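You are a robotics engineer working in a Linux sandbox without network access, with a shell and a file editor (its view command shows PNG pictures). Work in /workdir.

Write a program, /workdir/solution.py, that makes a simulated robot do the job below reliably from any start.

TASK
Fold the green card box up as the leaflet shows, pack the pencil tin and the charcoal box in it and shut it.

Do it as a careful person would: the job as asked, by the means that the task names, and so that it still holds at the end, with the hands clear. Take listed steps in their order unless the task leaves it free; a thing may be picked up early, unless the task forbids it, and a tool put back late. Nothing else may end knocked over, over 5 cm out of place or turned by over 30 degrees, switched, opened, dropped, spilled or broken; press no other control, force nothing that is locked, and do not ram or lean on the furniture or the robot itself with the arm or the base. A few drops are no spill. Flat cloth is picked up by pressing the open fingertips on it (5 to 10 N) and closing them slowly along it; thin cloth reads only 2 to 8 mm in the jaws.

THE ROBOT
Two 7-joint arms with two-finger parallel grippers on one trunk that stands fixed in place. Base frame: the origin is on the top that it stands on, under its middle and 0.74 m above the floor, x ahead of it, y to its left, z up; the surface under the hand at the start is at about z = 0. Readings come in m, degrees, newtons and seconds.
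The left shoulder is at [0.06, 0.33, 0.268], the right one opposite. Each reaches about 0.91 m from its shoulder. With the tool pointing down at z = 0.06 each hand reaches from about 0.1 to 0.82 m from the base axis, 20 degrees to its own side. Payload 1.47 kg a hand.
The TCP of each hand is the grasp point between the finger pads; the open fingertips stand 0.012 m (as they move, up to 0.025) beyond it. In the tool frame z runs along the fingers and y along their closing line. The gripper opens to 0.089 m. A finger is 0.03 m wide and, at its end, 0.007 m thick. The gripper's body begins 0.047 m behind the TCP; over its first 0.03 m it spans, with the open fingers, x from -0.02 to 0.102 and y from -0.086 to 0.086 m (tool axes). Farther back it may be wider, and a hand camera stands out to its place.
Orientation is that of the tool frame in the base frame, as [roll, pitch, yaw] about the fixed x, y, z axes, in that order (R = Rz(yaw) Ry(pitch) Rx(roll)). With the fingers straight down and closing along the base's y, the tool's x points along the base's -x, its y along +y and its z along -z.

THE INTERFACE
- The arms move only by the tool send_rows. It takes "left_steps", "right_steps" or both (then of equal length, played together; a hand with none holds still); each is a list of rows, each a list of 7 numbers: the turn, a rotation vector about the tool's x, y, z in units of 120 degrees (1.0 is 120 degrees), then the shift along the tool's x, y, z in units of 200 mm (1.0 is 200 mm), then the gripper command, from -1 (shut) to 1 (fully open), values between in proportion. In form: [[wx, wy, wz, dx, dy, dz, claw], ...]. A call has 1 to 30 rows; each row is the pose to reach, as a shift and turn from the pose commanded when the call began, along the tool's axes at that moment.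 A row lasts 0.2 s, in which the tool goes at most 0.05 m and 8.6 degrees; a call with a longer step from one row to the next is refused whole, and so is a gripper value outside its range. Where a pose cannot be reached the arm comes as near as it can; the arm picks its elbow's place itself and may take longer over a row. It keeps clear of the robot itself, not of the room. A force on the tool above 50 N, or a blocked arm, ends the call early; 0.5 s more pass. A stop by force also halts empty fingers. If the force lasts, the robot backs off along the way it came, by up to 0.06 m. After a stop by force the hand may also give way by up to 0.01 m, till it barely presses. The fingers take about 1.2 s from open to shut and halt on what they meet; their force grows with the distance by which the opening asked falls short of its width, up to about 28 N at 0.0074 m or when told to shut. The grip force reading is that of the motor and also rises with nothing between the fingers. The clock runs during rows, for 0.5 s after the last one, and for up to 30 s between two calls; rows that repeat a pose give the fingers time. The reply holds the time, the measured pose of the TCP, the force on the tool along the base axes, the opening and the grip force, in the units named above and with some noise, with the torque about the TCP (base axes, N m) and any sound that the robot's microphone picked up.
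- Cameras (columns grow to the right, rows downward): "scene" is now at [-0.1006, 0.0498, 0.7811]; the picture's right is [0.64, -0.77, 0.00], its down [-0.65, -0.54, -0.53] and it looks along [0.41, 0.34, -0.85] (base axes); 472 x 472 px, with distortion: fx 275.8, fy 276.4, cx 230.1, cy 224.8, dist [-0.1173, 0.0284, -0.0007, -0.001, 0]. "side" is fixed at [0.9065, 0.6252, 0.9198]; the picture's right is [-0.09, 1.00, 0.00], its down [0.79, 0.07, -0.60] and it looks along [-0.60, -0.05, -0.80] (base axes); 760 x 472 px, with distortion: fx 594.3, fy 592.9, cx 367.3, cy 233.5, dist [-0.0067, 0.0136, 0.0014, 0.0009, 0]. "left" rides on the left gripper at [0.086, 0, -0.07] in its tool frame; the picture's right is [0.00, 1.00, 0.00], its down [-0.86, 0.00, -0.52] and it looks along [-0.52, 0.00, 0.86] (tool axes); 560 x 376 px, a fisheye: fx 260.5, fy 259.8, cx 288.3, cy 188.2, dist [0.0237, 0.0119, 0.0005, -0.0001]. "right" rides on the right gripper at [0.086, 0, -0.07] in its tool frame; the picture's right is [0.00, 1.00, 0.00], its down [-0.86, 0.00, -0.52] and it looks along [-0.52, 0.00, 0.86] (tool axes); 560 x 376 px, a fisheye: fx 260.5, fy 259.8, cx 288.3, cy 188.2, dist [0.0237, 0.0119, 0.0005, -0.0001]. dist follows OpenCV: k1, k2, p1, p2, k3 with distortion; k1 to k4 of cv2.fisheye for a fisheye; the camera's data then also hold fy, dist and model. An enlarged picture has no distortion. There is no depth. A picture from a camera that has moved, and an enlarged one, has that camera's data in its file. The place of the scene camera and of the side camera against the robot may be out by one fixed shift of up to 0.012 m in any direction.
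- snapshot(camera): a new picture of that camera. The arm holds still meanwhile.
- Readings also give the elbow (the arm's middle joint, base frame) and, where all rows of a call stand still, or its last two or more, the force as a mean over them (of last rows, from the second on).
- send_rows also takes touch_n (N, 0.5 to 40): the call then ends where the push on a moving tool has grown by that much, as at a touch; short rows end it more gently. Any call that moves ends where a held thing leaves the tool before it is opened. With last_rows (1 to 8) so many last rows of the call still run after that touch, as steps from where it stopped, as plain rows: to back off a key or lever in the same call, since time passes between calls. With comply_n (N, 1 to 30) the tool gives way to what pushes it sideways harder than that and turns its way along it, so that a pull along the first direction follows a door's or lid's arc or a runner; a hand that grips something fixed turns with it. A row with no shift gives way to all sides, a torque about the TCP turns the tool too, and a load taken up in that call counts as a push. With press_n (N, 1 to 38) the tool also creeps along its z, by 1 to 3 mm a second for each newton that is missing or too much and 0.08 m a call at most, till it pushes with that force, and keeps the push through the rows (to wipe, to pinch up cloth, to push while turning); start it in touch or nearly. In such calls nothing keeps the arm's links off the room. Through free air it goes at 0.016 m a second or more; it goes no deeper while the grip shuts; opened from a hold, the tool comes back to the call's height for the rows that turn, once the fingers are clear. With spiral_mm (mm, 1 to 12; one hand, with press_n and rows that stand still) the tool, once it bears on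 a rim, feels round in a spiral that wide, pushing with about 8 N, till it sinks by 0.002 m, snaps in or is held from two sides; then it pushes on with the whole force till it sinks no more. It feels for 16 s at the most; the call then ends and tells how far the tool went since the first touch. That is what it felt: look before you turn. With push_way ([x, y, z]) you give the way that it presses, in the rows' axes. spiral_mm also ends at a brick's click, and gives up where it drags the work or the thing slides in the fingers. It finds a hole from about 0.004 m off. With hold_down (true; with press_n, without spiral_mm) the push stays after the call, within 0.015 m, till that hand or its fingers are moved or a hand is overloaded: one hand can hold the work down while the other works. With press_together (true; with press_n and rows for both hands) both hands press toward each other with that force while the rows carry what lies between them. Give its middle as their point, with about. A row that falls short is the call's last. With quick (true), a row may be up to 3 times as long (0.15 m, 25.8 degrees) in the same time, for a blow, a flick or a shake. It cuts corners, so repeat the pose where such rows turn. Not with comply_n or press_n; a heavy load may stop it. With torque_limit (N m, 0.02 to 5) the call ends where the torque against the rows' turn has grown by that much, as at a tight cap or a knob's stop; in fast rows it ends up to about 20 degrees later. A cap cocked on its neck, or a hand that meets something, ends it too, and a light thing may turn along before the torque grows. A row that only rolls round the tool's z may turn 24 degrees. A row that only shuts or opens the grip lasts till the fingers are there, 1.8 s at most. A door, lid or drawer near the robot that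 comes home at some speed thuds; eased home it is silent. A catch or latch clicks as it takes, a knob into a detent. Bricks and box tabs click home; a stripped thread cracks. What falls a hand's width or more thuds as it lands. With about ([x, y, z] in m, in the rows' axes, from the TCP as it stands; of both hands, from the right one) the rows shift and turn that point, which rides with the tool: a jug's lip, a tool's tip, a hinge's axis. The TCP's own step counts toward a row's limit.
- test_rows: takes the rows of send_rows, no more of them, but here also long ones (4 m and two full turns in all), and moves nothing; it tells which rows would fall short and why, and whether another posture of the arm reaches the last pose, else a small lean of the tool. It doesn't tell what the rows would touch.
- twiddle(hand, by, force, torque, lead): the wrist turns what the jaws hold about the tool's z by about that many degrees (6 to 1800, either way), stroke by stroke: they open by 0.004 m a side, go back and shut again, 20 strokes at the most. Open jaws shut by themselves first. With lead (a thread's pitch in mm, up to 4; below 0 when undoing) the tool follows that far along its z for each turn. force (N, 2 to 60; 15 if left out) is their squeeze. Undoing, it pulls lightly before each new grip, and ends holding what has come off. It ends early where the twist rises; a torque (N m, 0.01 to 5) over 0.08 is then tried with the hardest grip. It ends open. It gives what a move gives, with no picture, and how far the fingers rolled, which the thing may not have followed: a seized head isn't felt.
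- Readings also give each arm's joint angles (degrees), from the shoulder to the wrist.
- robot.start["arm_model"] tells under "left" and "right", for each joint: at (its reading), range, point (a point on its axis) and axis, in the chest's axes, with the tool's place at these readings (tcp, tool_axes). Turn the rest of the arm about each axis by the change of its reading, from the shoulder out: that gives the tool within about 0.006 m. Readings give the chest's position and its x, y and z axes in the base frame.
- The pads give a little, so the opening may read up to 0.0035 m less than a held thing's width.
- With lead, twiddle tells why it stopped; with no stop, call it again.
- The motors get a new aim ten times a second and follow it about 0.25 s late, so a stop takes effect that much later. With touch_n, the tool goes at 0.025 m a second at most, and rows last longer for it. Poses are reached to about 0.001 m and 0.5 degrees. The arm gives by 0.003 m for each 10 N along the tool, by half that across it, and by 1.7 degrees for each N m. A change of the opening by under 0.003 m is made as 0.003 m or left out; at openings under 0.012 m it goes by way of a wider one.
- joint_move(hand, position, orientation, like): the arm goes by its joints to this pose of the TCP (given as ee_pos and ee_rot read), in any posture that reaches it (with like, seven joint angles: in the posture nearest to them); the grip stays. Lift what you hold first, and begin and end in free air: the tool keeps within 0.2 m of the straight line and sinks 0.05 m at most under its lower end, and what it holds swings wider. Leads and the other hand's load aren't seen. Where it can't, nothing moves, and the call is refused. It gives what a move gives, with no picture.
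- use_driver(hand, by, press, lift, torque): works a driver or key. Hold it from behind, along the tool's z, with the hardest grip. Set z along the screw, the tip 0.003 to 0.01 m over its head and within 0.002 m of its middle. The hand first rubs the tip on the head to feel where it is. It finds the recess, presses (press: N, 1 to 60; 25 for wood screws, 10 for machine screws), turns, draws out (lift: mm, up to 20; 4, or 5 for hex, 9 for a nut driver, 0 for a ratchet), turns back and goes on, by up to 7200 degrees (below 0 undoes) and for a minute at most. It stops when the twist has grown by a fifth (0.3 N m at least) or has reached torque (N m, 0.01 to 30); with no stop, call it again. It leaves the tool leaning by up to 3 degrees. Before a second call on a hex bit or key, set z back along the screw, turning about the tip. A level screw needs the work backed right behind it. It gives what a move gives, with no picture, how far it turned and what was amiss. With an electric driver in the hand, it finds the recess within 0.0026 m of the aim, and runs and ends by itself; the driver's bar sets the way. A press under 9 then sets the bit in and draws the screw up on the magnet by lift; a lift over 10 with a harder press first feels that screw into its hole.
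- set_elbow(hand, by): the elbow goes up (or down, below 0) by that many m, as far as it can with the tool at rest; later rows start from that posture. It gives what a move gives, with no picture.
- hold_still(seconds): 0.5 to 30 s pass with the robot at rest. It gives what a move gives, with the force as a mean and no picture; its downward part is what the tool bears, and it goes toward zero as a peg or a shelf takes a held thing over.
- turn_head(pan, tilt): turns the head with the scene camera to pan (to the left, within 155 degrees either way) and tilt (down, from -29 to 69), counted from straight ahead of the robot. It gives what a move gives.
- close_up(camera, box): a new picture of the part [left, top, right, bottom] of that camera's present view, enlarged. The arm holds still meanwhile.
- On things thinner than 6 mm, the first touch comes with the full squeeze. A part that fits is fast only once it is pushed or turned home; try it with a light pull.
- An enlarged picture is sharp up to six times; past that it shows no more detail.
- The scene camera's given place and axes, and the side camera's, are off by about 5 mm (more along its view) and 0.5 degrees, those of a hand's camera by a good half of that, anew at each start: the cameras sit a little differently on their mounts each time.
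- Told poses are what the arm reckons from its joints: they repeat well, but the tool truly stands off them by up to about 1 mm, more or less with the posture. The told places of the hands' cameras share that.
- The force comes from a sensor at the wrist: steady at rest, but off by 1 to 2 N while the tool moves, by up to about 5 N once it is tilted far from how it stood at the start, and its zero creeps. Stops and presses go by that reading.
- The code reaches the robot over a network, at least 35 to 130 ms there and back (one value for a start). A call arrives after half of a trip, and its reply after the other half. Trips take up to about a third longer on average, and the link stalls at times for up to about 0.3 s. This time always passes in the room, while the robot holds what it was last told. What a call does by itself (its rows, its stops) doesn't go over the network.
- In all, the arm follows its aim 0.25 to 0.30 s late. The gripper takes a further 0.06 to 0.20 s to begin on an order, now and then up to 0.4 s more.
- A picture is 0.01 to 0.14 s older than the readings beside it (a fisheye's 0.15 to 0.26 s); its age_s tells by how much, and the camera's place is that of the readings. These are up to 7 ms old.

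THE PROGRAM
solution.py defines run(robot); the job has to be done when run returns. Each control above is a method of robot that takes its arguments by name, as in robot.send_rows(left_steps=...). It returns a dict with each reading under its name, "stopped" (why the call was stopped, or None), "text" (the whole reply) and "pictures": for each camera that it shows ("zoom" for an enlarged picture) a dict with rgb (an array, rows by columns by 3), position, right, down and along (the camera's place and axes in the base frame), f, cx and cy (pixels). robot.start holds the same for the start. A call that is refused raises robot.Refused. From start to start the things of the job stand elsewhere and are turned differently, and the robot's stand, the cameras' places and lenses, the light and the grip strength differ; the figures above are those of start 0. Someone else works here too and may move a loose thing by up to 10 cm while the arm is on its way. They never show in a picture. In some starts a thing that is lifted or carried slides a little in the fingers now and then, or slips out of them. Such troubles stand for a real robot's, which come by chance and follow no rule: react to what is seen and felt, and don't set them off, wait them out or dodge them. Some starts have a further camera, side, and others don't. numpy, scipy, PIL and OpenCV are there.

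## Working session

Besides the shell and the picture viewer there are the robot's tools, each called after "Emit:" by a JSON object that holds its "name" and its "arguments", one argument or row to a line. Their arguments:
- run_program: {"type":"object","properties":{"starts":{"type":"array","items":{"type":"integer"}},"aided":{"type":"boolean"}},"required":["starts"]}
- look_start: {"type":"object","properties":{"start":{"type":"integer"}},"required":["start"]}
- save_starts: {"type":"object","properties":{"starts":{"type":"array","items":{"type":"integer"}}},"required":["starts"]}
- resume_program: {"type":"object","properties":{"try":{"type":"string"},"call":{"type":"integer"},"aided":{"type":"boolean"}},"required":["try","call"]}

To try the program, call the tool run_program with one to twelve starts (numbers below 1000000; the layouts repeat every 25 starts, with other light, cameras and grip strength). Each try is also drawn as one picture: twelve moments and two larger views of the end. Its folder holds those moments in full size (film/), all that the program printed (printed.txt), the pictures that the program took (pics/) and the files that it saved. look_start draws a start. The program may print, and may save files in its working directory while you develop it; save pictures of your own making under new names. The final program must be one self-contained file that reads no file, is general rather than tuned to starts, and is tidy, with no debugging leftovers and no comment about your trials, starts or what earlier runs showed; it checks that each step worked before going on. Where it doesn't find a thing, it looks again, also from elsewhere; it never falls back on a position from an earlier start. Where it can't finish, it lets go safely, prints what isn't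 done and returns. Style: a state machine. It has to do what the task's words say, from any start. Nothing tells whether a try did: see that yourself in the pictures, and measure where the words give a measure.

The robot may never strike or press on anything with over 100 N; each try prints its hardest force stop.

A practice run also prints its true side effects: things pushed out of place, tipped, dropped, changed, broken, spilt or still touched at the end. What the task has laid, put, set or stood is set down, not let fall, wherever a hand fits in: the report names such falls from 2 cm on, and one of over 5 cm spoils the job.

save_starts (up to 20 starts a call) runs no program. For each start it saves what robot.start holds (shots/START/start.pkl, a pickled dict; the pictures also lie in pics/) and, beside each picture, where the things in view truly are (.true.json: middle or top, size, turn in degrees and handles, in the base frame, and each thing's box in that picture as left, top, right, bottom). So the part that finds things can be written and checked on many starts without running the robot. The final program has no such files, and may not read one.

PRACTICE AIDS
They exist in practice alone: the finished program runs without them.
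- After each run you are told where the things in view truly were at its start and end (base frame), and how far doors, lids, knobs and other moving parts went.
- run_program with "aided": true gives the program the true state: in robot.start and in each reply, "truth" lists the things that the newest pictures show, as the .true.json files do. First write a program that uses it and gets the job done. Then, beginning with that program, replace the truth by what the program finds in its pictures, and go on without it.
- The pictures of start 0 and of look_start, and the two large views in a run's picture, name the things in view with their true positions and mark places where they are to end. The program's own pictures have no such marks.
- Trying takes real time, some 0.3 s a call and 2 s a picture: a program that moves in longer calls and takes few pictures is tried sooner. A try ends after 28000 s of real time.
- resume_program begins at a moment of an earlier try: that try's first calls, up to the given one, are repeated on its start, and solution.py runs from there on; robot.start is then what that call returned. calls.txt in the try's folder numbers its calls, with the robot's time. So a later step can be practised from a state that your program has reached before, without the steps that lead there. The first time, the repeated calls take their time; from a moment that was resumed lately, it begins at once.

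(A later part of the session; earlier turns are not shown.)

Emit:
{"name": "run_program", "arguments": {
  "starts": [5001,5004,5006,5009,5012,5013,5015,5016,5018,5020,5022,5024]
}}

```text
start 5001: the program ran to its end; ended at 2286 s after 1090 calls; force stops 0; side effects: none; picture: runs/099_start5001/film.png
truly, at the start (base frame, m): green card box middle [0.122, -0.154, 0.002], turned -173.0 degrees; pencil tin middle [0.03, 0.145, 0.009], turned -52.0 degrees; green card box inside top [0.122, -0.156, 0.003], turned -173.0 degrees; charcoal box middle [0.04, -0.566, 0.009], turned 146.0 degrees; green card box leaflet middle [0.414, -0.231, 0.133], turned -85.0 degrees; green card box left front ear middle [0.22, -0.035, 0.002], turned to -0.0 degrees (shut 90.0, open 0.0); green card box left side middle [0.232, -0.141, 0.002], turned to 0.0 degrees (shut 90.0, open 0.0); green card box left back ear middle [0.245, -0.246, 0.002], turned to 0.0 degrees (shut 90.0, open 0.0); green card box front wall middle [0.109, -0.049, 0.002], turned to -0.0 degrees (shut 90.0, open 0.0); green card box wall top middle [0.106, -0.021, 0.002], turned to -0.0 degrees (shut 90.0, open 0.0); green card box inner wall middle [0.103, 0.006, 0.002], turned to 0.0 degrees (shut 90.0, open 0.0); green card box lid flap middle [0.158, -0.456, 0.002], turned to 0.0 degrees (shut 90.0, open 0.0)
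truly, at the end (base frame, m): green card box middle [0.283, 0.171, 0.002], turned 94.0 degrees; pencil tin middle [0.307, 0.173, 0.012], turned -86.0 degrees; charcoal box middle [0.243, 0.171, 0.012], turned -85.0 degrees; green card box wall top middle [0.362, 0.176, 0.051], turned to 85.4 degrees (shut 90.0, open 0.0); green card box lid middle [0.278, 0.17, 0.047], turned to 93.5 degrees (shut 90.0, open 0.0); green card box front wall middle [0.365, 0.177, 0.026], turned to 89.4 degrees (shut 90.0, open 0.0); green card box inner wall middle [0.358, 0.176, 0.027], turned to 93.8 degrees (shut 90.0, open 0.0); green card box lid flap middle [0.354, 0.176, 0.024], turned to 86.5 degrees (shut 90.0, open 0.0); green card box left front ear middle [0.366, 0.119, 0.026], turned to 89.6 degrees (shut 90.0, open 0.0); green card box back wall middle [0.202, 0.165, 0.026], turned to 88.9 degrees (shut 90.0, open 0.0); green card box left back ear middle [0.211, 0.106, 0.026], turned to 93.6 degrees (shut 90.0, open 0.0); green card box right back ear middle [0.201, 0.224, 0.026], turned to 89.5 degrees (shut 90.0, open 0.0); green card box left lid wing middle [0.286, 0.089, 0.028], turned to 92.0 degrees (shut 90.0, open 0.0); green card box right lid wing middle [0.274, 0.252, 0.028], turned to 91.0 degrees (shut 90.0, open 0.0); green card box left side middle [0.29, 0.085, 0.026], turned to 90.6 degrees (shut 90.0, open 0.0); green card box right side middle [0.277, 0.257, 0.026], turned to 89.5 degrees (shut 90.0, open 0.0)
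truly, parts that move: green card box left front ear turns from 90 (shut) to 0 (open) degrees: -0 at the start, -52.6 to 157.7 on the way, 89.6 at the end; green card box left side turns from 90 (shut) to 0 (open) degrees: 0 at the start, 0 to 153 on the way, 90.6 at the end; green card box left back ear turns from 90 (shut) to 0 (open) degrees: 0 at the start, -52.5 to 158.4 on the way, 93.6 at the end; green card box front wall turns from 90 (shut) to 0 (open) degrees: -0 at the start, -0.1 to 90.8 on the way, 89.4 at the end; green card box wall top turns from 90 (shut) to 0 (open) degrees: -0 at the start, -0.1 to 98.1 on the way, 85.4 at the end; green card box inner wall turns from 90 (shut) to 0 (open) degrees: 0 at the start, 0 to 107.3 on the way, 93.8 at the end; green card box lid flap turns from 90 (shut) to 0 (open) degrees: 0 at the start, 0 to 110.2 on the way, 86.5 at the end; green card box back wall turns from 90 (shut) to 0 (open) degrees: -0 at the start, -1.8 to 90.6 on the way, 88.9 at the end
Trouble: the fingers don't hold the pencil tin.
Trouble: the left arm falls short.
Trouble: the left arm falls short.
Trouble: the right arm finds no clear way.
The box is folded, packed and shut.

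start 5004: the program ran to its end; ended at 2574 s after 1303 calls; force stops 0; side effects: none; picture: runs/099_start5004/film.png
truly, at the start (base frame, m): green card box middle [0.012, -0.157, 0.002], turned -167.0 degrees; pencil tin middle [0.162, 0.143, 0.009], turned 80.0 degrees; green card box inside top [0.013, -0.159, 0.003], turned -167.0 degrees; charcoal box middle [0.026, -0.557, 0.009], turned 13.0 degrees; green card box leaflet middle [0.395, -0.135, 0.133], turned -83.0 degrees; green card box left side middle [0.121, -0.133, 0.002], turned to 0.0 degrees (shut 90.0, open 0.0); green card box left front ear middle [0.097, -0.028, 0.002], turned to -0.0 degrees (shut 90.0, open 0.0); green card box left back ear middle [0.144, -0.236, 0.002], turned to 0.0 degrees (shut 90.0, open 0.0); green card box lid flap middle [0.079, -0.453, 0.002], turned to 0.0 degrees (shut 90.0, open 0.0)
truly, at the end (base frame, m): green card box middle [0.127, 0.139, 0.002], turned -80.0 degrees; pencil tin middle [0.105, 0.134, 0.012], turned -80.0 degrees; green card box inside top [0.129, 0.139, 0.003], turned -80.0 degrees; charcoal box middle [0.167, 0.142, 0.012], turned -81.0 degrees; green card box leaflet middle [0.396, -0.136, 0.133], turned -83.0 degrees; green card box right back ear middle [0.214, 0.094, 0.026], turned to 90.5 degrees (shut 90.0, open 0.0); green card box right lid wing middle [0.146, 0.06, 0.028], turned to 92.3 degrees (shut 90.0, open 0.0); green card box right side middle [0.142, 0.054, 0.026], turned to 89.8 degrees (shut 90.0, open 0.0); green card box back wall middle [0.209, 0.153, 0.026], turned to 87.7 degrees (shut 90.0, open 0.0); green card box lid middle [0.134, 0.14, 0.047], turned to 94.8 degrees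 (shut 90.0, open 0.0); green card box left back ear middle [0.194, 0.21, 0.025], turned to 90.9 degrees (shut 90.0, open 0.0); green card box right front ear middle [0.06, 0.069, 0.026], turned to 89.6 degrees (shut 90.0, open 0.0); green card box wall top middle [0.05, 0.125, 0.051], turned to 85.6 degrees (shut 90.0, open 0.0); green card box left lid wing middle [0.118, 0.22, 0.028], turned to 92.5 degrees (shut 90.0, open 0.0); green card box lid flap middle [0.058, 0.127, 0.024], turned to 85.0 degrees (shut 90.0, open 0.0); green card box inner wall middle [0.054, 0.126, 0.027], turned to 93.5 degrees (shut 90.0, open 0.0)
truly, parts that move: green card box left side turns from 90 (shut) to 0 (open) degrees: 0 at the start, 0 to 155.4 on the way, 91.2 at the end; green card box left front ear turns from 90 (shut) to 0 (open) degrees: -0 at the start, -60.9 to 160.7 on the way, 89.6 at the end; green card box left back ear turns from 90 (shut) to 0 (open) degrees: 0 at the start, -60.9 to 159.4 on the way, 90.9 at the end; green card box lid flap turns from 90 (shut) to 0 (open) degrees: 0 at the start, 0 to 111.8 on the way, 85 at the end; green card box back wall turns from 90 (shut) to 0 (open) degrees: -0 at the start, -2 to 90.6 on the way, 87.7 at the end; green card box left lid wing turns from 90 (shut) to 0 (open) degrees: 0 at the start, 0 to 156.3 on the way, 92.5 at the end; green card box front wall turns from 90 (shut) to 0 (open) degrees: -0 at the start, -0.1 to 90.9 on the way, 89.4 at the end; green card box wall top turns from 90 (shut) to 0 (open) degrees: -0 at the start, -0.3 to 97.7 on the way, 85.6 at the end
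Trouble: the right arm was stopped: stopped in row 4 (right hand): the held thing left the tool; the commanded pose is now the measured one.
Trouble: the right arm finds no clear way.
Trouble: the right arm finds no clear way.
Trouble: the left arm finds no clear way.
Trouble: the right arm finds no clear way.
Trouble: the right arm falls short.
Trouble: something has been moved.
Trouble: the box is not to be seen.
The box is folded, packed and shut.

start 5006: the program ran to its end; ended at 971 s after 556 calls; force stops 0; side effects: none; picture: runs/099_start5006/film.png
truly, at the start (base frame, m): green card box middle [0.297, 0.447, 0.002], turned 127.0 degrees; pencil tin middle [0.553, 0.568, 0.009], turned -126.0 degrees; green card box inside top [0.295, 0.446, 0.003], turned 127.0 degrees; charcoal box middle [0.081, 0.094, 0.009], turned -56.0 degrees; green card box leaflet middle [0.447, 0.12, 0.133], turned -143.0 degrees; green card box right side middle [0.23, 0.535, 0.002], turned to 0.0 degrees (shut 90.0, open 0.0); green card box right back ear middle [0.145, 0.471, 0.002], turned to 0.0 degrees (shut 90.0, open 0.0); green card box right front ear middle [0.315, 0.6, 0.002], turned to -0.0 degrees (shut 90.0, open 0.0); green card box right lid wing middle [0.068, 0.4, 0.002], turned to 0.0 degrees (shut 90.0, open 0.0); green card box back wall middle [0.212, 0.383, 0.002], turned to -0.0 degrees (shut 90.0, open 0.0); green card box left back ear middle [0.279, 0.294, 0.002], turned to 0.0 degrees (shut 90.0, open 0.0)
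truly, at the end (base frame, m): green card box middle [0.362, 0.495, 0.002], turned 150.0 degrees; pencil tin middle [0.374, 0.514, 0.012], turned -30.0 degrees; green card box inside top [0.361, 0.494, 0.003], turned 150.0 degrees; charcoal box middle [0.34, 0.461, 0.012], turned -30.0 degrees; green card box wall top middle [0.402, 0.563, 0.051], turned to 81.9 degrees (shut 90.0, open 0.0); green card box lid middle [0.359, 0.49, 0.047], turned to 93.5 degrees (shut 90.0, open 0.0); green card box front wall middle [0.403, 0.566, 0.026], turned to 89.5 degrees (shut 90.0, open 0.0); green card box inner wall middle [0.4, 0.56, 0.027], turned to 97.1 degrees (shut 90.0, open 0.0); green card box lid flap middle [0.398, 0.556, 0.024], turned to 86.5 degrees (shut 90.0, open 0.0); green card box left front ear middle [0.451, 0.534, 0.026], turned to 89.6 degrees (shut 90.0, open 0.0); green card box right front ear middle [0.352, 0.592, 0.026], turned to 89.6 degrees (shut 90.0, open 0.0); green card box back wall middle [0.32, 0.425, 0.026], turned to 89.0 degrees (shut 90.0, open 0.0); green card box left back ear middle [0.373, 0.398, 0.026], turned to 89.5 degrees (shut 90.0, open 0.0); green card box right back ear middle [0.271, 0.458, 0.026], turned to 89.5 degrees (shut 90.0, open 0.0); green card box left lid wing middle [0.43, 0.451, 0.028], turned to 92.1 degrees (shut 90.0, open 0.0); green card box right lid wing middle [0.29, 0.534, 0.028], turned to 90.7 degrees (shut 90.0, open 0.0)
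truly, parts that move: green card box right side turns from 90 (shut) to 0 (open) degrees: 0 at the start, 0 to 146.6 on the way, 88.9 at the end; green card box right back ear turns from 90 (shut) to 0 (open) degrees: 0 at the start, -27.9 to 157.4 on the way, 89.5 at the end; green card box right front ear turns from 90 (shut) to 0 (open) degrees: -0 at the start, -27.9 to 157.2 on the way, 89.6 at the end; green card box right lid wing turns from 90 (shut) to 0 (open) degrees: 0 at the start, 0 to 152.9 on the way, 90.7 at the end; green card box back wall turns from 90 (shut) to 0 (open) degrees: -0 at the start, -1.9 to 90.6 on the way, 89 at the end; green card box left back ear turns from 90 (shut) to 0 (open) degrees: 0 at the start, -27.9 to 154.7 on the way, 89.5 at the end; green card box front wall turns from 90 (shut) to 0 (open) degrees: -0 at the start, -0.1 to 90.6 on the way, 89.5 at the end; green card box wall top turns from 90 (shut) to 0 (open) degrees: -0 at the start, -0 to 97.9 on the way, 81.9 at the end
The box is folded, packed and shut.

start 5009: the program ran to its end; ended at 1088 s after 605 calls; force stops 0; side effects: none; picture: runs/099_start5009/film.png
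truly, at the start (base frame, m): green card box middle [0.341, 0.448, 0.002], turned 154.0 degrees; pencil tin middle [0.495, 0.704, 0.009], turned 146.0 degrees; green card box inside top [0.34, 0.446, 0.003], turned 154.0 degrees; charcoal box middle [0.04, 0.147, 0.009], turned -39.0 degrees; green card box leaflet middle [0.472, 0.162, 0.133], turned -129.0 degrees; green card box front wall middle [0.388, 0.543, 0.002], turned to -0.0 degrees (shut 90.0, open 0.0); green card box wall top middle [0.4, 0.568, 0.002], turned to -0.0 degrees (shut 90.0, open 0.0); green card box inner wall middle [0.412, 0.593, 0.002], turned to -0.0 degrees (shut 90.0, open 0.0); green card box right front ear middle [0.288, 0.593, 0.002], turned to -0.0 degrees (shut 90.0, open 0.0); green card box right side middle [0.241, 0.496, 0.002], turned to 0.0 degrees (shut 90.0, open 0.0); green card box left front ear middle [0.488, 0.496, 0.002], turned to -0.0 degrees (shut 90.0, open 0.0); green card box left lid wing middle [0.34, 0.214, 0.002], turned to 0.0 degrees (shut 90.0, open 0.0); green card box left side middle [0.441, 0.399, 0.002], turned to 0.0 degrees (shut 90.0, open 0.0); green card box back wall middle [0.295, 0.352, 0.002], turned to -0.0 degrees (shut 90.0, open 0.0); green card box lid flap middle [0.208, 0.174, 0.002], turned to 0.0 degrees (shut 90.0, open 0.0); green card box right back ear middle [0.195, 0.401, 0.002], turned to 0.0 degrees (shut 90.0, open 0.0)
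truly, at the end (base frame, m): green card box middle [0.366, 0.494, 0.002], turned 153.0 degrees; pencil tin middle [0.38, 0.515, 0.012], turned 152.0 degrees; green card box inside top [0.366, 0.493, 0.003], turned 153.0 degrees; charcoal box middle [0.352, 0.455, 0.012], turned 153.0 degrees; green card box wall top middle [0.402, 0.564, 0.051], turned to 81.6 degrees (shut 90.0, open 0.0); green card box front wall middle [0.404, 0.567, 0.026], turned to 89.5 degrees (shut 90.0, open 0.0); green card box lid middle [0.363, 0.488, 0.047], turned to 94.5 degrees (shut 90.0, open 0.0); green card box inner wall middle [0.401, 0.56, 0.027], turned to 97.5 degrees (shut 90.0, open 0.0); green card box lid flap middle [0.399, 0.557, 0.024], turned to 85.3 degrees (shut 90.0, open 0.0); green card box left front ear middle [0.453, 0.538, 0.026], turned to 89.6 degrees (shut 90.0, open 0.0); green card box right front ear middle [0.351, 0.59, 0.026], turned to 89.6 degrees (shut 90.0, open 0.0); green card box back wall middle [0.329, 0.421, 0.026], turned to 87.9 degrees (shut 90.0, open 0.0); green card box left back ear middle [0.383, 0.398, 0.026], turned to 90.1 degrees (shut 90.0, open 0.0); green card box right back ear middle [0.278, 0.451, 0.026], turned to 89.4 degrees (shut 90.0, open 0.0); green card box left lid wing middle [0.437, 0.453, 0.028], turned to 91.6 degrees (shut 90.0, open 0.0); green card box right lid wing middle [0.292, 0.528, 0.028], turned to 91.4 degrees (shut 90.0, open 0.0)
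truly, parts that move: green card box front wall turns from 90 (shut) to 0 (open) degrees: -0 at the start, -0.1 to 90.6 on the way, 89.5 at the end; green card box wall top turns from 90 (shut) to 0 (open) degrees: -0 at the start, -0 to 98 on the way, 81.6 at the end; green card box inner wall turns from 90 (shut) to 0 (open) degrees: -0 at the start, -0 to 109.5 on the way, 97.5 at the end; green card box right front ear turns from 90 (shut) to 0 (open) degrees: -0 at the start, -29.7 to 157.4 on the way, 89.6 at the end; green card box right side turns from 90 (shut) to 0 (open) degrees: 0 at the start, 0 to 147.2 on the way, 88.9 at the end; green card box left front ear turns from 90 (shut) to 0 (open) degrees: -0 at the start, -56.9 to 158.1 on the way, 89.6 at the end; green card box left lid wing turns from 90 (shut) to 0 (open) degrees: 0 at the start, 0 to 154.4 on the way, 91.6 at the end; green card box left side turns from 90 (shut) to 0 (open) degrees: 0 at the start, 0 to 154.3 on the way, 90.9 at the end
The box is folded, packed and shut.

start 5012: the program ran to its end; ended at 1120 s after 626 calls; force stops 0; side effects: none; picture: runs/099_start5012/film.png
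truly, at the start (base frame, m): green card box middle [0.33, 0.453, 0.002], turned 132.0 degrees; pencil tin middle [0.535, 0.564, 0.009], turned -44.0 degrees; green card box inside top [0.329, 0.452, 0.003], turned 132.0 degrees; charcoal box middle [0.047, 0.141, 0.009], turned 81.0 degrees; green card box leaflet middle [0.501, 0.099, 0.133], turned -143.0 degrees; green card box left side middle [0.404, 0.37, 0.002], turned to 0.0 degrees (shut 90.0, open 0.0); green card box left back ear middle [0.326, 0.3, 0.002], turned to 0.0 degrees (shut 90.0, open 0.0); green card box back wall middle [0.251, 0.382, 0.002], turned to -0.0 degrees (shut 90.0, open 0.0); green card box left front ear middle [0.484, 0.443, 0.002], turned to -0.0 degrees (shut 90.0, open 0.0); green card box front wall middle [0.409, 0.524, 0.002], turned to -0.0 degrees (shut 90.0, open 0.0); green card box wall top middle [0.429, 0.543, 0.002], turned to -0.0 degrees (shut 90.0, open 0.0); green card box right side middle [0.255, 0.535, 0.002], turned to 0.0 degrees (shut 90.0, open 0.0); green card box inner wall middle [0.45, 0.561, 0.002], turned to 0.0 degrees (shut 90.0, open 0.0); green card box left lid wing middle [0.241, 0.237, 0.002], turned to 0.0 degrees (shut 90.0, open 0.0); green card box lid middle [0.176, 0.314, 0.002], turned to 0.0 degrees (shut 90.0, open 0.0); green card box right back ear middle [0.177, 0.464, 0.002], turned to 0.0 degrees (shut 90.0, open 0.0)
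truly, at the end (base frame, m): green card box middle [0.468, 0.465, 0.002], turned 141.0 degrees; pencil tin middle [0.487, 0.481, 0.012], turned -39.0 degrees; green card box inside top [0.466, 0.463, 0.003], turned 141.0 degrees; charcoal box middle [0.444, 0.433, 0.012], turned 141.0 degrees; green card box wall top middle [0.517, 0.526, 0.051], turned to 82.7 degrees (shut 90.0, open 0.0); green card box lid middle [0.463, 0.459, 0.047], turned to 94.4 degrees (shut 90.0, open 0.0); green card box front wall middle [0.519, 0.528, 0.026], turned to 89.5 degrees (shut 90.0, open 0.0); green card box inner wall middle [0.515, 0.523, 0.027], turned to 96.4 degrees (shut 90.0, open 0.0); green card box lid flap middle [0.512, 0.519, 0.024], turned to 85.4 degrees (shut 90.0, open 0.0); green card box left front ear middle [0.561, 0.489, 0.026], turned to 89.6 degrees (shut 90.0, open 0.0); green card box right front ear middle [0.472, 0.562, 0.026], turned to 89.6 degrees (shut 90.0, open 0.0); green card box back wall middle [0.416, 0.401, 0.026], turned to 88.0 degrees (shut 90.0, open 0.0); green card box left back ear middle [0.465, 0.367, 0.026], turned to 91.4 degrees (shut 90.0, open 0.0); green card box right back ear middle [0.373, 0.442, 0.026], turned to 92.3 degrees (shut 90.0, open 0.0); green card box left lid wing middle [0.528, 0.41, 0.028], turned to 92.3 degrees (shut 90.0, open 0.0); green card box right lid wing middle [0.402, 0.513, 0.028], turned to 91.7 degrees (shut 90.0, open 0.0)
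truly, parts that move: green card box left side turns from 90 (shut) to 0 (open) degrees: 0 at the start, 0 to 144.6 on the way, 89 at the end; green card box left back ear turns from 90 (shut) to 0 (open) degrees: 0 at the start, -23.5 to 158 on the way, 91.4 at the end; green card box back wall turns from 90 (shut) to 0 (open) degrees: -0 at the start, -1.9 to 90.6 on the way, 88 at the end; green card box left front ear turns from 90 (shut) to 0 (open) degrees: -0 at the start, -23.5 to 155.9 on the way, 89.6 at the end; green card box front wall turns from 90 (shut) to 0 (open) degrees: -0 at the start, -0.1 to 90.6 on the way, 89.5 at the end; green card box wall top turns from 90 (shut) to 0 (open) degrees: -0 at the start, -0 to 97.7 on the way, 82.7 at the end; green card box right side turns from 90 (shut) to 0 (open) degrees: 0 at the start, 0 to 151.7 on the way, 89.8 at the end; green card box inner wall turns from 90 (shut) to 0 (open) degrees: 0 at the start, 0 to 109.5 on the way, 96.4 at the end
The box is folded, packed and shut.

start 5013: the program ran to its end; ended at 1389 s after 731 calls; force stops 0; side effects: none; picture: runs/099_start5013/film.png
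truly, at the start (base frame, m): green card box middle [0.289, 0.44, 0.002], turned 147.0 degrees; pencil tin middle [0.483, 0.658, 0.009], turned -178.0 degrees; green card box inside top [0.288, 0.439, 0.003], turned 147.0 degrees; charcoal box middle [0.049, 0.122, 0.009], turned -61.0 degrees; green card box leaflet middle [0.382, 0.127, 0.133], turned -140.0 degrees; green card box right front ear middle [0.254, 0.591, 0.002], turned to -0.0 degrees (shut 90.0, open 0.0); green card box right side middle [0.196, 0.5, 0.002], turned to 0.0 degrees (shut 90.0, open 0.0); green card box left lid wing middle [0.261, 0.209, 0.002], turned to 0.0 degrees (shut 90.0, open 0.0); green card box right back ear middle [0.139, 0.411, 0.002], turned to 0.0 degrees (shut 90.0, open 0.0); green card box left back ear middle [0.326, 0.292, 0.002], turned to 0.0 degrees (shut 90.0, open 0.0); green card box wall top middle [0.362, 0.553, 0.002], turned to -0.0 degrees (shut 90.0, open 0.0); green card box front wall middle [0.347, 0.53, 0.002], turned to -0.0 degrees (shut 90.0, open 0.0); green card box inner wall middle [0.376, 0.577, 0.002], turned to 0.0 degrees (shut 90.0, open 0.0); green card box lid flap middle [0.126, 0.185, 0.002], turned to 0.0 degrees (shut 90.0, open 0.0); green card box lid middle [0.178, 0.266, 0.002], turned to 0.0 degrees (shut 90.0, open 0.0)
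truly, at the end (base frame, m): green card box middle [0.256, 0.442, 0.002], turned 13.0 degrees; pencil tin middle [0.257, 0.419, 0.012], turned -168.0 degrees; green card box inside top [0.256, 0.443, 0.003], turned 13.0 degrees; charcoal box middle [0.248, 0.482, 0.012], turned -168.0 degrees; green card box wall top middle [0.273, 0.365, 0.051], turned to 83.4 degrees (shut 90.0, open 0.0); green card box lid middle [0.254, 0.448, 0.047], turned to 94.2 degrees (shut 90.0, open 0.0); green card box front wall middle [0.274, 0.362, 0.026], turned to 89.4 degrees (shut 90.0, open 0.0); green card box inner wall middle [0.273, 0.369, 0.027], turned to 95.7 degrees (shut 90.0, open 0.0); green card box lid flap middle [0.272, 0.373, 0.024], turned to 85.6 degrees (shut 90.0, open 0.0); green card box right front ear middle [0.329, 0.378, 0.026], turned to 89.6 degrees (shut 90.0, open 0.0); green card box left front ear middle [0.217, 0.352, 0.026], turned to 89.6 degrees (shut 90.0, open 0.0); green card box back wall middle [0.238, 0.522, 0.026], turned to 88.2 degrees (shut 90.0, open 0.0); green card box right back ear middle [0.296, 0.531, 0.026], turned to 89.5 degrees (shut 90.0, open 0.0); green card box left back ear middle [0.181, 0.505, 0.026], turned to 90.3 degrees (shut 90.0, open 0.0); green card box right lid wing middle [0.334, 0.464, 0.028], turned to 91.9 degrees (shut 90.0, open 0.0); green card box left lid wing middle [0.176, 0.428, 0.028], turned to 92.9 degrees (shut 90.0, open 0.0)
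truly, parts that move: green card box right front ear turns from 90 (shut) to 0 (open) degrees: -0 at the start, -32.5 to 158.7 on the way, 89.6 at the end; green card box right side turns from 90 (shut) to 0 (open) degrees: 0 at the start, 0 to 147.8 on the way, 89.6 at the end; green card box left lid wing turns from 90 (shut) to 0 (open) degrees: 0 at the start, 0 to 156.5 on the way, 92.9 at the end; green card box right back ear turns from 90 (shut) to 0 (open) degrees: 0 at the start, -32.4 to 159.1 on the way, 89.5 at the end; green card box left back ear turns from 90 (shut) to 0 (open) degrees: 0 at the start, -43.4 to 155.7 on the way, 90.3 at the end; green card box wall top turns from 90 (shut) to 0 (open) degrees: -0 at the start, -0 to 97.6 on the way, 83.4 at the end; green card box front wall turns from 90 (shut) to 0 (open) degrees: -0 at the start, -0.1 to 90.6 on the way, 89.4 at the end; green card box inner wall turns from 90 (shut) to 0 (open) degrees: 0 at the start, 0 to 109 on the way, 95.7 at the end
The box is folded, packed and shut.

start 5015: the program ran to its end; ended at 1039 s after 566 calls; force stops 0; side effects: none; picture: runs/099_start5015/film.png
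truly, at the start (base frame, m): green card box middle [0.27, 0.418, 0.002], turned 163.0 degrees; pencil tin middle [0.513, 0.617, 0.009], turned -93.0 degrees; green card box inside top [0.27, 0.416, 0.003], turned 163.0 degrees; charcoal box middle [-0.001, 0.129, 0.009], turned -111.0 degrees; green card box leaflet middle [0.457, 0.069, 0.133], turned -144.0 degrees; green card box right front ear middle [0.196, 0.553, 0.002], turned to -0.0 degrees (shut 90.0, open 0.0); green card box left lid wing middle [0.305, 0.187, 0.002], turned to 0.0 degrees (shut 90.0, open 0.0); green card box inner wall middle [0.318, 0.572, 0.002], turned to 0.0 degrees (shut 90.0, open 0.0); green card box right side middle [0.164, 0.451, 0.002], turned to 0.0 degrees (shut 90.0, open 0.0); green card box lid flap middle [0.181, 0.128, 0.002], turned to 0.0 degrees (shut 90.0, open 0.0); green card box wall top middle [0.31, 0.546, 0.002], turned to -0.0 degrees (shut 90.0, open 0.0); green card box left back ear middle [0.345, 0.284, 0.002], turned to 0.0 degrees (shut 90.0, open 0.0); green card box front wall middle [0.302, 0.52, 0.002], turned to -0.0 degrees (shut 90.0, open 0.0); green card box lid middle [0.209, 0.22, 0.002], turned to 0.0 degrees (shut 90.0, open 0.0); green card box back wall middle [0.239, 0.316, 0.002], turned to -0.0 degrees (shut 90.0, open 0.0)
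truly, at the end (base frame, m): green card box middle [0.433, 0.468, 0.002], turned 154.0 degrees; pencil tin middle [0.446, 0.487, 0.012], turned -27.0 degrees; green card box inside top [0.432, 0.467, 0.003], turned 154.0 degrees; green card box wall top middle [0.468, 0.538, 0.051], turned to 83.5 degrees (shut 90.0, open 0.0); green card box lid middle [0.43, 0.462, 0.048], turned to 94.3 degrees (shut 90.0, open 0.0); green card box front wall middle [0.469, 0.541, 0.026], turned to 89.5 degrees (shut 90.0, open 0.0); green card box inner wall middle [0.466, 0.535, 0.027], turned to 95.6 degrees (shut 90.0, open 0.0); green card box lid flap middle [0.464, 0.531, 0.024], turned to 85.5 degrees (shut 90.0, open 0.0); green card box left front ear middle [0.519, 0.513, 0.026], turned to 89.6 degrees (shut 90.0, open 0.0); green card box right front ear middle [0.416, 0.564, 0.026], turned to 89.6 degrees (shut 90.0, open 0.0); green card box back wall middle [0.397, 0.394, 0.026], turned to 87.9 degrees (shut 90.0, open 0.0); green card box right back ear middle [0.346, 0.425, 0.026], turned to 91.5 degrees (shut 90.0, open 0.0); green card box left back ear middle [0.452, 0.373, 0.026], turned to 92.6 degrees (shut 90.0, open 0.0); green card box right lid wing middle [0.358, 0.5, 0.029], turned to 91.7 degrees (shut 90.0, open 0.0); green card box left lid wing middle [0.504, 0.428, 0.029], turned to 91.8 degrees (shut 90.0, open 0.0); green card box right side middle [0.355, 0.506, 0.026], turned to 90.0 degrees (shut 90.0, open 0.0)
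truly, parts that move: green card box right front ear turns from 90 (shut) to 0 (open) degrees: -0 at the start, -62.7 to 157.2 on the way, 89.6 at the end; green card box left lid wing turns from 90 (shut) to 0 (open) degrees: 0 at the start, 0 to 154.8 on the way, 91.8 at the end; green card box inner wall turns from 90 (shut) to 0 (open) degrees: 0 at the start, 0 to 108.9 on the way, 95.6 at the end; green card box right side turns from 90 (shut) to 0 (open) degrees: 0 at the start, 0 to 155.9 on the way, 90 at the end; green card box lid flap turns from 90 (shut) to 0 (open) degrees: 0 at the start, 0 to 115 on the way, 85.5 at the end; green card box wall top turns from 90 (shut) to 0 (open) degrees: -0 at the start, -0 to 97.7 on the way, 83.5 at the end; green card box left back ear turns from 90 (shut) to 0 (open) degrees: 0 at the start, -27.9 to 159.5 on the way, 92.6 at the end; green card box front wall turns from 90 (shut) to 0 (open) degrees: -0 at the start, -0.1 to 90.6 on the way, 89.5 at the end
The box is folded, packed and shut.

start 5016: the program ran to its end; ended at 1246 s after 639 calls; force stops 0; side effects: none; picture: runs/099_start5016/film.png
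truly, at the start (base frame, m): green card box middle [0.341, 0.477, 0.002], turned 112.0 degrees; pencil tin middle [0.595, 0.679, 0.009], turned 78.0 degrees; green card box inside top [0.34, 0.476, 0.003], turned 112.0 degrees; charcoal box middle [0.076, 0.196, 0.009], turned 179.0 degrees; green card box leaflet middle [0.49, 0.195, 0.133], turned -144.0 degrees; green card box left side middle [0.383, 0.373, 0.002], turned to 0.0 degrees (shut 90.0, open 0.0); green card box front wall middle [0.44, 0.516, 0.002], turned to -0.0 degrees (shut 90.0, open 0.0); green card box left front ear middle [0.482, 0.413, 0.002], turned to -0.0 degrees (shut 90.0, open 0.0); green card box wall top middle [0.466, 0.526, 0.002], turned to -0.0 degrees (shut 90.0, open 0.0); green card box inner wall middle [0.491, 0.537, 0.002], turned to 0.0 degrees (shut 90.0, open 0.0); green card box back wall middle [0.243, 0.437, 0.002], turned to -0.0 degrees (shut 90.0, open 0.0); green card box left back ear middle [0.284, 0.334, 0.002], turned to 0.0 degrees (shut 90.0, open 0.0); green card box right side middle [0.3, 0.58, 0.002], turned to 0.0 degrees (shut 90.0, open 0.0); green card box right front ear middle [0.4, 0.62, 0.002], turned to -0.0 degrees (shut 90.0, open 0.0); green card box right back ear middle [0.202, 0.54, 0.002], turned to 0.0 degrees (shut 90.0, open 0.0); green card box lid middle [0.149, 0.4, 0.002], turned to 0.0 degrees (shut 90.0, open 0.0)
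truly, at the end (base frame, m): green card box middle [0.344, 0.499, 0.002], turned 157.0 degrees; pencil tin middle [0.357, 0.519, 0.012], turned 157.0 degrees; green card box inside top [0.343, 0.498, 0.003], turned 157.0 degrees; charcoal box middle [0.332, 0.461, 0.012], turned -24.0 degrees; green card box wall top middle [0.375, 0.571, 0.051], turned to 82.9 degrees (shut 90.0, open 0.0); green card box lid middle [0.341, 0.493, 0.047], turned to 94.3 degrees (shut 90.0, open 0.0); green card box front wall middle [0.376, 0.574, 0.026], turned to 89.5 degrees (shut 90.0, open 0.0); green card box inner wall middle [0.373, 0.568, 0.027], turned to 96.2 degrees (shut 90.0, open 0.0); green card box lid flap middle [0.372, 0.564, 0.024], turned to 85.5 degrees (shut 90.0, open 0.0); green card box left front ear middle [0.428, 0.549, 0.026], turned to 89.6 degrees (shut 90.0, open 0.0); green card box right front ear middle [0.322, 0.594, 0.026], turned to 89.6 degrees (shut 90.0, open 0.0); green card box back wall middle [0.311, 0.423, 0.026], turned to 88.0 degrees (shut 90.0, open 0.0); green card box left back ear middle [0.368, 0.405, 0.026], turned to 92.6 degrees (shut 90.0, open 0.0); green card box right back ear middle [0.259, 0.451, 0.026], turned to 89.9 degrees (shut 90.0, open 0.0); green card box left lid wing middle [0.417, 0.463, 0.028], turned to 92.0 degrees (shut 90.0, open 0.0); green card box right lid wing middle [0.267, 0.528, 0.028], turned to 90.8 degrees (shut 90.0, open 0.0)
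truly, parts that move: green card box left side turns from 90 (shut) to 0 (open) degrees: 0 at the start, 0 to 145.9 on the way, 88.9 at the end; green card box front wall turns from 90 (shut) to 0 (open) degrees: -0 at the start, -0.1 to 90.6 on the way, 89.5 at the end; green card box left front ear turns from 90 (shut) to 0 (open) degrees: -0 at the start, -27.3 to 157.6 on the way, 89.6 at the end; green card box wall top turns from 90 (shut) to 0 (open) degrees: -0 at the start, -0 to 97.8 on the way, 82.9 at the end; green card box inner wall turns from 90 (shut) to 0 (open) degrees: 0 at the start, 0 to 108.8 on the way, 96.2 at the end; green card box back wall turns from 90 (shut) to 0 (open) degrees: -0 at the start, -1.9 to 90.6 on the way, 88 at the end; green card box left back ear turns from 90 (shut) to 0 (open) degrees: 0 at the start, -27.2 to 159.3 on the way, 92.6 at the end; green card box right side turns from 90 (shut) to 0 (open) degrees: 0 at the start, 0 to 148.1 on the way, 89.6 at the end
The box is folded, packed and shut.

start 5018: the program ran to its end; ended at 1148 s after 636 calls; force stops 0; side effects: none; picture: runs/099_start5018/film.png
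truly, at the start (base frame, m): green card box middle [0.289, 0.377, 0.002], turned 104.0 degrees; pencil tin middle [0.525, 0.588, 0.009], turned -128.0 degrees; green card box inside top [0.288, 0.376, 0.003], turned 104.0 degrees; charcoal box middle [0.101, 0.093, 0.009], turned -55.0 degrees; green card box leaflet middle [0.55, 0.147, 0.133], turned -151.0 degrees; green card box right side middle [0.263, 0.485, 0.002], turned to 0.0 degrees (shut 90.0, open 0.0); green card box right back ear middle [0.16, 0.459, 0.002], turned to 0.0 degrees (shut 90.0, open 0.0); green card box right front ear middle [0.368, 0.51, 0.002], turned to -0.0 degrees (shut 90.0, open 0.0); green card box left front ear middle [0.42, 0.294, 0.002], turned to -0.0 degrees (shut 90.0, open 0.0); green card box left side middle [0.316, 0.269, 0.002], turned to 0.0 degrees (shut 90.0, open 0.0); green card box right lid wing middle [0.061, 0.425, 0.002], turned to 0.0 degrees (shut 90.0, open 0.0)
truly, at the end (base frame, m): green card box middle [0.46, 0.456, 0.002], turned 150.0 degrees; pencil tin middle [0.473, 0.474, 0.012], turned -31.0 degrees; green card box inside top [0.459, 0.455, 0.003], turned 150.0 degrees; charcoal box middle [0.439, 0.421, 0.012], turned -30.0 degrees; green card box wall top middle [0.499, 0.524, 0.051], turned to 82.1 degrees (shut 90.0, open 0.0); green card box lid middle [0.457, 0.451, 0.047], turned to 93.0 degrees (shut 90.0, open 0.0); green card box front wall middle [0.501, 0.527, 0.026], turned to 89.5 degrees (shut 90.0, open 0.0); green card box inner wall middle [0.497, 0.521, 0.027], turned to 97.0 degrees (shut 90.0, open 0.0); green card box lid flap middle [0.495, 0.517, 0.024], turned to 87.1 degrees (shut 90.0, open 0.0); green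 card box left front ear middle [0.549, 0.495, 0.026], turned to 89.6 degrees (shut 90.0, open 0.0); green card box right front ear middle [0.449, 0.553, 0.026], turned to 89.6 degrees (shut 90.0, open 0.0); green card box back wall middle [0.419, 0.385, 0.026], turned to 89.4 degrees (shut 90.0, open 0.0); green card box right back ear middle [0.369, 0.418, 0.026], turned to 89.6 degrees (shut 90.0, open 0.0); green card box left back ear middle [0.472, 0.36, 0.026], turned to 91.9 degrees (shut 90.0, open 0.0); green card box right lid wing middle [0.388, 0.494, 0.028], turned to 92.0 degrees (shut 90.0, open 0.0); green card box left lid wing middle [0.528, 0.412, 0.028], turned to 92.1 degrees (shut 90.0, open 0.0)
truly, parts that move: green card box right side turns from 90 (shut) to 0 (open) degrees: 0 at the start, 0 to 149.7 on the way, 89.5 at the end; green card box right back ear turns from 90 (shut) to 0 (open) degrees: 0 at the start, -40.5 to 156.9 on the way, 89.6 at the end; green card box right front ear turns from 90 (shut) to 0 (open) degrees: -0 at the start, -40.6 to 156.9 on the way, 89.6 at the end; green card box left front ear turns from 90 (shut) to 0 (open) degrees: -0 at the start, -27.9 to 158.6 on the way, 89.6 at the end; green card box left side turns from 90 (shut) to 0 (open) degrees: 0 at the start, 0 to 146.6 on the way, 88.9 at the end; green card box right lid wing turns from 90 (shut) to 0 (open) degrees: 0 at the start, 0 to 154.6 on the way, 92 at the end; green card box front wall turns from 90 (shut) to 0 (open) degrees: -0 at the start, -0.1 to 90.6 on the way, 89.5 at the end; green card box wall top turns from 90 (shut) to 0 (open) degrees: -0 at the start, -0 to 97.9 on the way, 82.1 at the end
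The box is folded, packed and shut.

start 5020: the program ran to its end; ended at 934 s after 522 calls; force stops 0; side effects: none; picture: runs/099_start5020/film.png
truly, at the start (base frame, m): green card box middle [0.344, 0.386, 0.002], turned 105.0 degrees; pencil tin middle [0.614, 0.641, 0.009], turned 149.0 degrees; green card box inside top [0.342, 0.385, 0.003], turned 105.0 degrees; charcoal box middle [0.151, 0.165, 0.009], turned 166.0 degrees; green card box right front ear middle [0.418, 0.521, 0.002], turned to -0.0 degrees (shut 90.0, open 0.0); green card box right side middle [0.315, 0.493, 0.002], turned to 0.0 degrees (shut 90.0, open 0.0); green card box front wall middle [0.446, 0.414, 0.002], turned to -0.0 degrees (shut 90.0, open 0.0); green card box wall top middle [0.473, 0.421, 0.002], turned to -0.0 degrees (shut 90.0, open 0.0); green card box inner wall middle [0.5, 0.428, 0.002], turned to 0.0 degrees (shut 90.0, open 0.0); green card box right back ear middle [0.213, 0.465, 0.002], turned to 0.0 degrees (shut 90.0, open 0.0); green card box back wall middle [0.241, 0.358, 0.002], turned to -0.0 degrees (shut 90.0, open 0.0); green card box left front ear middle [0.477, 0.307, 0.002], turned to -0.0 degrees (shut 90.0, open 0.0); green card box left side middle [0.373, 0.279, 0.002], turned to 0.0 degrees (shut 90.0, open 0.0); green card box left back ear middle [0.271, 0.251, 0.002], turned to 0.0 degrees (shut 90.0, open 0.0); green card box right lid wing middle [0.114, 0.428, 0.002], turned to 0.0 degrees (shut 90.0, open 0.0); green card box left lid wing middle [0.167, 0.233, 0.002], turned to 0.0 degrees (shut 90.0, open 0.0)
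truly, at the end (base frame, m): green card box middle [0.472, 0.455, 0.002], turned 140.0 degrees; pencil tin middle [0.489, 0.473, 0.012], turned 140.0 degrees; green card box inside top [0.471, 0.453, 0.003], turned 140.0 degrees; charcoal box middle [0.448, 0.425, 0.012], turned 140.0 degrees; green card box lid middle [0.468, 0.45, 0.047], turned to 94.0 degrees (shut 90.0, open 0.0); green card box wall top middle [0.522, 0.515, 0.051], turned to 83.1 degrees (shut 90.0, open 0.0); green card box back wall middle [0.419, 0.392, 0.026], turned to 88.5 degrees (shut 90.0, open 0.0); green card box inner wall middle [0.52, 0.512, 0.027], turned to 96.0 degrees (shut 90.0, open 0.0); green card box front wall middle [0.524, 0.517, 0.026], turned to 89.5 degrees (shut 90.0, open 0.0); green card box lid flap middle [0.517, 0.509, 0.024], turned to 85.9 degrees (shut 90.0, open 0.0); green card box left back ear middle [0.467, 0.357, 0.026], turned to 89.6 degrees (shut 90.0, open 0.0); green card box right front ear middle [0.478, 0.552, 0.026], turned to 89.6 degrees (shut 90.0, open 0.0); green card box right back ear middle [0.376, 0.433, 0.026], turned to 89.9 degrees (shut 90.0, open 0.0); green card box left lid wing middle [0.532, 0.4, 0.028], turned to 92.3 degrees (shut 90.0, open 0.0); green card box left front ear middle [0.566, 0.478, 0.026], turned to 89.6 degrees (shut 90.0, open 0.0); green card box left side middle [0.538, 0.399, 0.026], turned to 89.6 degrees (shut 90.0, open 0.0)
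truly, parts that move: green card box right front ear turns from 90 (shut) to 0 (open) degrees: -0 at the start, -27.9 to 155.9 on the way, 89.6 at the end; green card box right side turns from 90 (shut) to 0 (open) degrees: 0 at the start, 0 to 146.7 on the way, 89 at the end; green card box front wall turns from 90 (shut) to 0 (open) degrees: -0 at the start, -0.1 to 90.6 on the way, 89.5 at the end; green card box wall top turns from 90 (shut) to 0 (open) degrees: -0 at the start, -0 to 97.5 on the way, 83.1 at the end; green card box inner wall turns from 90 (shut) to 0 (open) degrees: 0 at the start, 0 to 109.8 on the way, 96 at the end; green card box right back ear turns from 90 (shut) to 0 (open) degrees: 0 at the start, -27.9 to 159.5 on the way, 89.9 at the end; green card box back wall turns from 90 (shut) to 0 (open) degrees: -0 at the start, -1.9 to 90.6 on the way, 88.5 at the end; green card box left front ear turns from 90 (shut) to 0 (open) degrees: -0 at the start, -27.9 to 156.1 on the way, 89.6 at the end
The box is folded, packed and shut.

start 5022: the program ran to its end; ended at 882 s after 510 calls; force stops 0; side effects: none; picture: runs/099_start5022/film.png
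truly, at the start (base frame, m): green card box middle [0.412, 0.491, 0.002], turned 136.0 degrees; pencil tin middle [0.615, 0.704, 0.009], turned 160.0 degrees; green card box inside top [0.411, 0.49, 0.003], turned 136.0 degrees; charcoal box middle [0.159, 0.185, 0.009], turned 87.0 degrees; green card box right side middle [0.332, 0.568, 0.002], turned to 0.0 degrees (shut 90.0, open 0.0); green card box front wall middle [0.486, 0.568, 0.002], turned to -0.0 degrees (shut 90.0, open 0.0); green card box back wall middle [0.339, 0.415, 0.002], turned to -0.0 degrees (shut 90.0, open 0.0); green card box right front ear middle [0.407, 0.646, 0.002], turned to -0.0 degrees (shut 90.0, open 0.0); green card box right back ear middle [0.259, 0.492, 0.002], turned to 0.0 degrees (shut 90.0, open 0.0); green card box wall top middle [0.505, 0.588, 0.002], turned to -0.0 degrees (shut 90.0, open 0.0); green card box left side middle [0.493, 0.414, 0.002], turned to 0.0 degrees (shut 90.0, open 0.0); green card box inner wall middle [0.524, 0.608, 0.002], turned to -0.0 degrees (shut 90.0, open 0.0); green card box left front ear middle [0.567, 0.492, 0.002], turned to -0.0 degrees (shut 90.0, open 0.0); green card box left back ear middle [0.419, 0.338, 0.002], turned to 0.0 degrees (shut 90.0, open 0.0); green card box lid middle [0.269, 0.342, 0.002], turned to 0.0 degrees (shut 90.0, open 0.0); green card box right lid wing middle [0.194, 0.409, 0.002], turned to 0.0 degrees (shut 90.0, open 0.0)
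truly, at the end (base frame, m): green card box middle [0.448, 0.46, 0.002], turned 143.0 degrees; pencil tin middle [0.462, 0.479, 0.012], turned 143.0 degrees; green card box inside top [0.447, 0.459, 0.003], turned 143.0 degrees; charcoal box middle [0.425, 0.428, 0.012], turned 143.0 degrees; green card box wall top middle [0.495, 0.523, 0.051], turned to 82.7 degrees (shut 90.0, open 0.0); green card box lid middle [0.444, 0.455, 0.047], turned to 93.7 degrees (shut 90.0, open 0.0); green card box front wall middle [0.497, 0.526, 0.026], turned to 89.5 degrees (shut 90.0, open 0.0); green card box inner wall middle [0.493, 0.52, 0.027], turned to 96.4 degrees (shut 90.0, open 0.0); green card box lid flap middle [0.49, 0.517, 0.024], turned to 86.3 degrees (shut 90.0, open 0.0); green card box left front ear middle [0.541, 0.489, 0.026], turned to 89.6 degrees (shut 90.0, open 0.0); green card box right front ear middle [0.449, 0.557, 0.026], turned to 89.6 degrees (shut 90.0, open 0.0); green card box back wall middle [0.399, 0.394, 0.026], turned to 88.7 degrees (shut 90.0, open 0.0); green card box left back ear middle [0.449, 0.363, 0.026], turned to 91.8 degrees (shut 90.0, open 0.0); green card box right back ear middle [0.354, 0.433, 0.026], turned to 89.5 degrees (shut 90.0, open 0.0); green card box left lid wing middle [0.511, 0.409, 0.028], turned to 92.1 degrees (shut 90.0, open 0.0); green card box right lid wing middle [0.381, 0.506, 0.028], turned to 91.8 degrees (shut 90.0, open 0.0)
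truly, parts that move: green card box right side turns from 90 (shut) to 0 (open) degrees: 0 at the start, 0 to 148.5 on the way, 89.4 at the end; green card box front wall turns from 90 (shut) to 0 (open) degrees: -0 at the start, -0.1 to 90.6 on the way, 89.5 at the end; green card box back wall turns from 90 (shut) to 0 (open) degrees: -0 at the start, -1.9 to 90.6 on the way, 88.7 at the end; green card box right front ear turns from 90 (shut) to 0 (open) degrees: -0 at the start, -35.5 to 157.9 on the way, 89.6 at the end; green card box right back ear turns from 90 (shut) to 0 (open) degrees: 0 at the start, -35.4 to 157.8 on the way, 89.5 at the end; green card box wall top turns from 90 (shut) to 0 (open) degrees: -0 at the start, -0 to 97.4 on the way, 82.7 at the end; green card box left side turns from 90 (shut) to 0 (open) degrees: 0 at the start, 0 to 146.7 on the way, 89.1 at the end; green card box inner wall turns from 90 (shut) to 0 (open) degrees: -0 at the start, -0 to 109.3 on the way, 96.4 at the end
The box is folded, packed and shut.

start 5024: the program ran to its end; ended at 1430 s after 757 calls; force stops 0; side effects: none; picture: runs/099_start5024/film.png
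truly, at the start (base frame, m): green card box middle [0.373, 0.474, 0.002], turned 111.0 degrees; pencil tin middle [0.598, 0.605, 0.009], turned 126.0 degrees; green card box inside top [0.372, 0.473, 0.003], turned 111.0 degrees; charcoal box middle [0.089, 0.09, 0.009], turned 162.0 degrees; green card box leaflet middle [0.434, 0.165, 0.133], turned -142.0 degrees; green card box front wall middle [0.472, 0.512, 0.002], turned to -0.0 degrees (shut 90.0, open 0.0); green card box wall top middle [0.498, 0.522, 0.002], turned to -0.0 degrees (shut 90.0, open 0.0); green card box left front ear middle [0.514, 0.409, 0.002], turned to -0.0 degrees (shut 90.0, open 0.0); green card box inner wall middle [0.524, 0.532, 0.002], turned to 0.0 degrees (shut 90.0, open 0.0); green card box left side middle [0.413, 0.37, 0.002], turned to 0.0 degrees (shut 90.0, open 0.0); green card box right front ear middle [0.433, 0.616, 0.002], turned to -0.0 degrees (shut 90.0, open 0.0); green card box right side middle [0.333, 0.577, 0.002], turned to 0.0 degrees (shut 90.0, open 0.0); green card box back wall middle [0.274, 0.435, 0.002], turned to -0.0 degrees (shut 90.0, open 0.0); green card box left back ear middle [0.315, 0.332, 0.002], turned to 0.0 degrees (shut 90.0, open 0.0); green card box right back ear middle [0.234, 0.539, 0.002], turned to 0.0 degrees (shut 90.0, open 0.0); green card box lid middle [0.18, 0.398, 0.002], turned to 0.0 degrees (shut 90.0, open 0.0)
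truly, at the end (base frame, m): green card box middle [0.239, 0.423, 0.002], turned 14.0 degrees; pencil tin middle [0.24, 0.401, 0.012], turned 14.0 degrees; green card box inside top [0.238, 0.425, 0.003], turned 14.0 degrees; charcoal box middle [0.228, 0.463, 0.012], turned 14.0 degrees; green card box wall top middle [0.258, 0.347, 0.051], turned to 83.5 degrees (shut 90.0, open 0.0); green card box lid middle [0.237, 0.428, 0.047], turned to 92.7 degrees (shut 90.0, open 0.0); green card box front wall middle [0.259, 0.344, 0.026], turned to 89.4 degrees (shut 90.0, open 0.0); green card box inner wall middle [0.257, 0.351, 0.027], turned to 95.6 degrees (shut 90.0, open 0.0); green card box lid flap middle [0.256, 0.354, 0.024], turned to 87.5 degrees (shut 90.0, open 0.0); green card box left front ear middle [0.202, 0.333, 0.026], turned to 89.6 degrees (shut 90.0, open 0.0); green card box right front ear middle [0.313, 0.361, 0.026], turned to 89.6 degrees (shut 90.0, open 0.0); green card box back wall middle [0.218, 0.502, 0.026], turned to 89.8 degrees (shut 90.0, open 0.0); green card box right back ear middle [0.277, 0.513, 0.026], turned to 90.6 degrees (shut 90.0, open 0.0); green card box left back ear middle [0.162, 0.485, 0.026], turned to 89.6 degrees (shut 90.0, open 0.0); green card box right lid wing middle [0.317, 0.446, 0.028], turned to 90.5 degrees (shut 90.0, open 0.0); green card box left lid wing middle [0.159, 0.406, 0.028], turned to 92.4 degrees (shut 90.0, open 0.0)
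truly, parts that move: green card box front wall turns from 90 (shut) to 0 (open) degrees: -0 at the start, -0 to 90.6 on the way, 89.4 at the end; green card box wall top turns from 90 (shut) to 0 (open) degrees: -0 at the start, -0 to 97.8 on the way, 83.5 at the end; green card box left front ear turns from 90 (shut) to 0 (open) degrees: -0 at the start, -30.1 to 154.6 on the way, 89.6 at the end; green card box inner wall turns from 90 (shut) to 0 (open) degrees: 0 at the start, 0 to 108.8 on the way, 95.6 at the end; green card box left side turns from 90 (shut) to 0 (open) degrees: 0 at the start, 0 to 147.3 on the way, 89.1 at the end; green card box right front ear turns from 90 (shut) to 0 (open) degrees: -0 at the start, -28 to 157.7 on the way, 89.6 at the end; green card box right side turns from 90 (shut) to 0 (open) degrees: 0 at the start, 0 to 146.8 on the way, 89 at the end; green card box back wall turns from 90 (shut) to 0 (open) degrees: -0 at the start, -0.3 to 90.5 on the way, 89.8 at the end
The box is folded, packed and shut.
```

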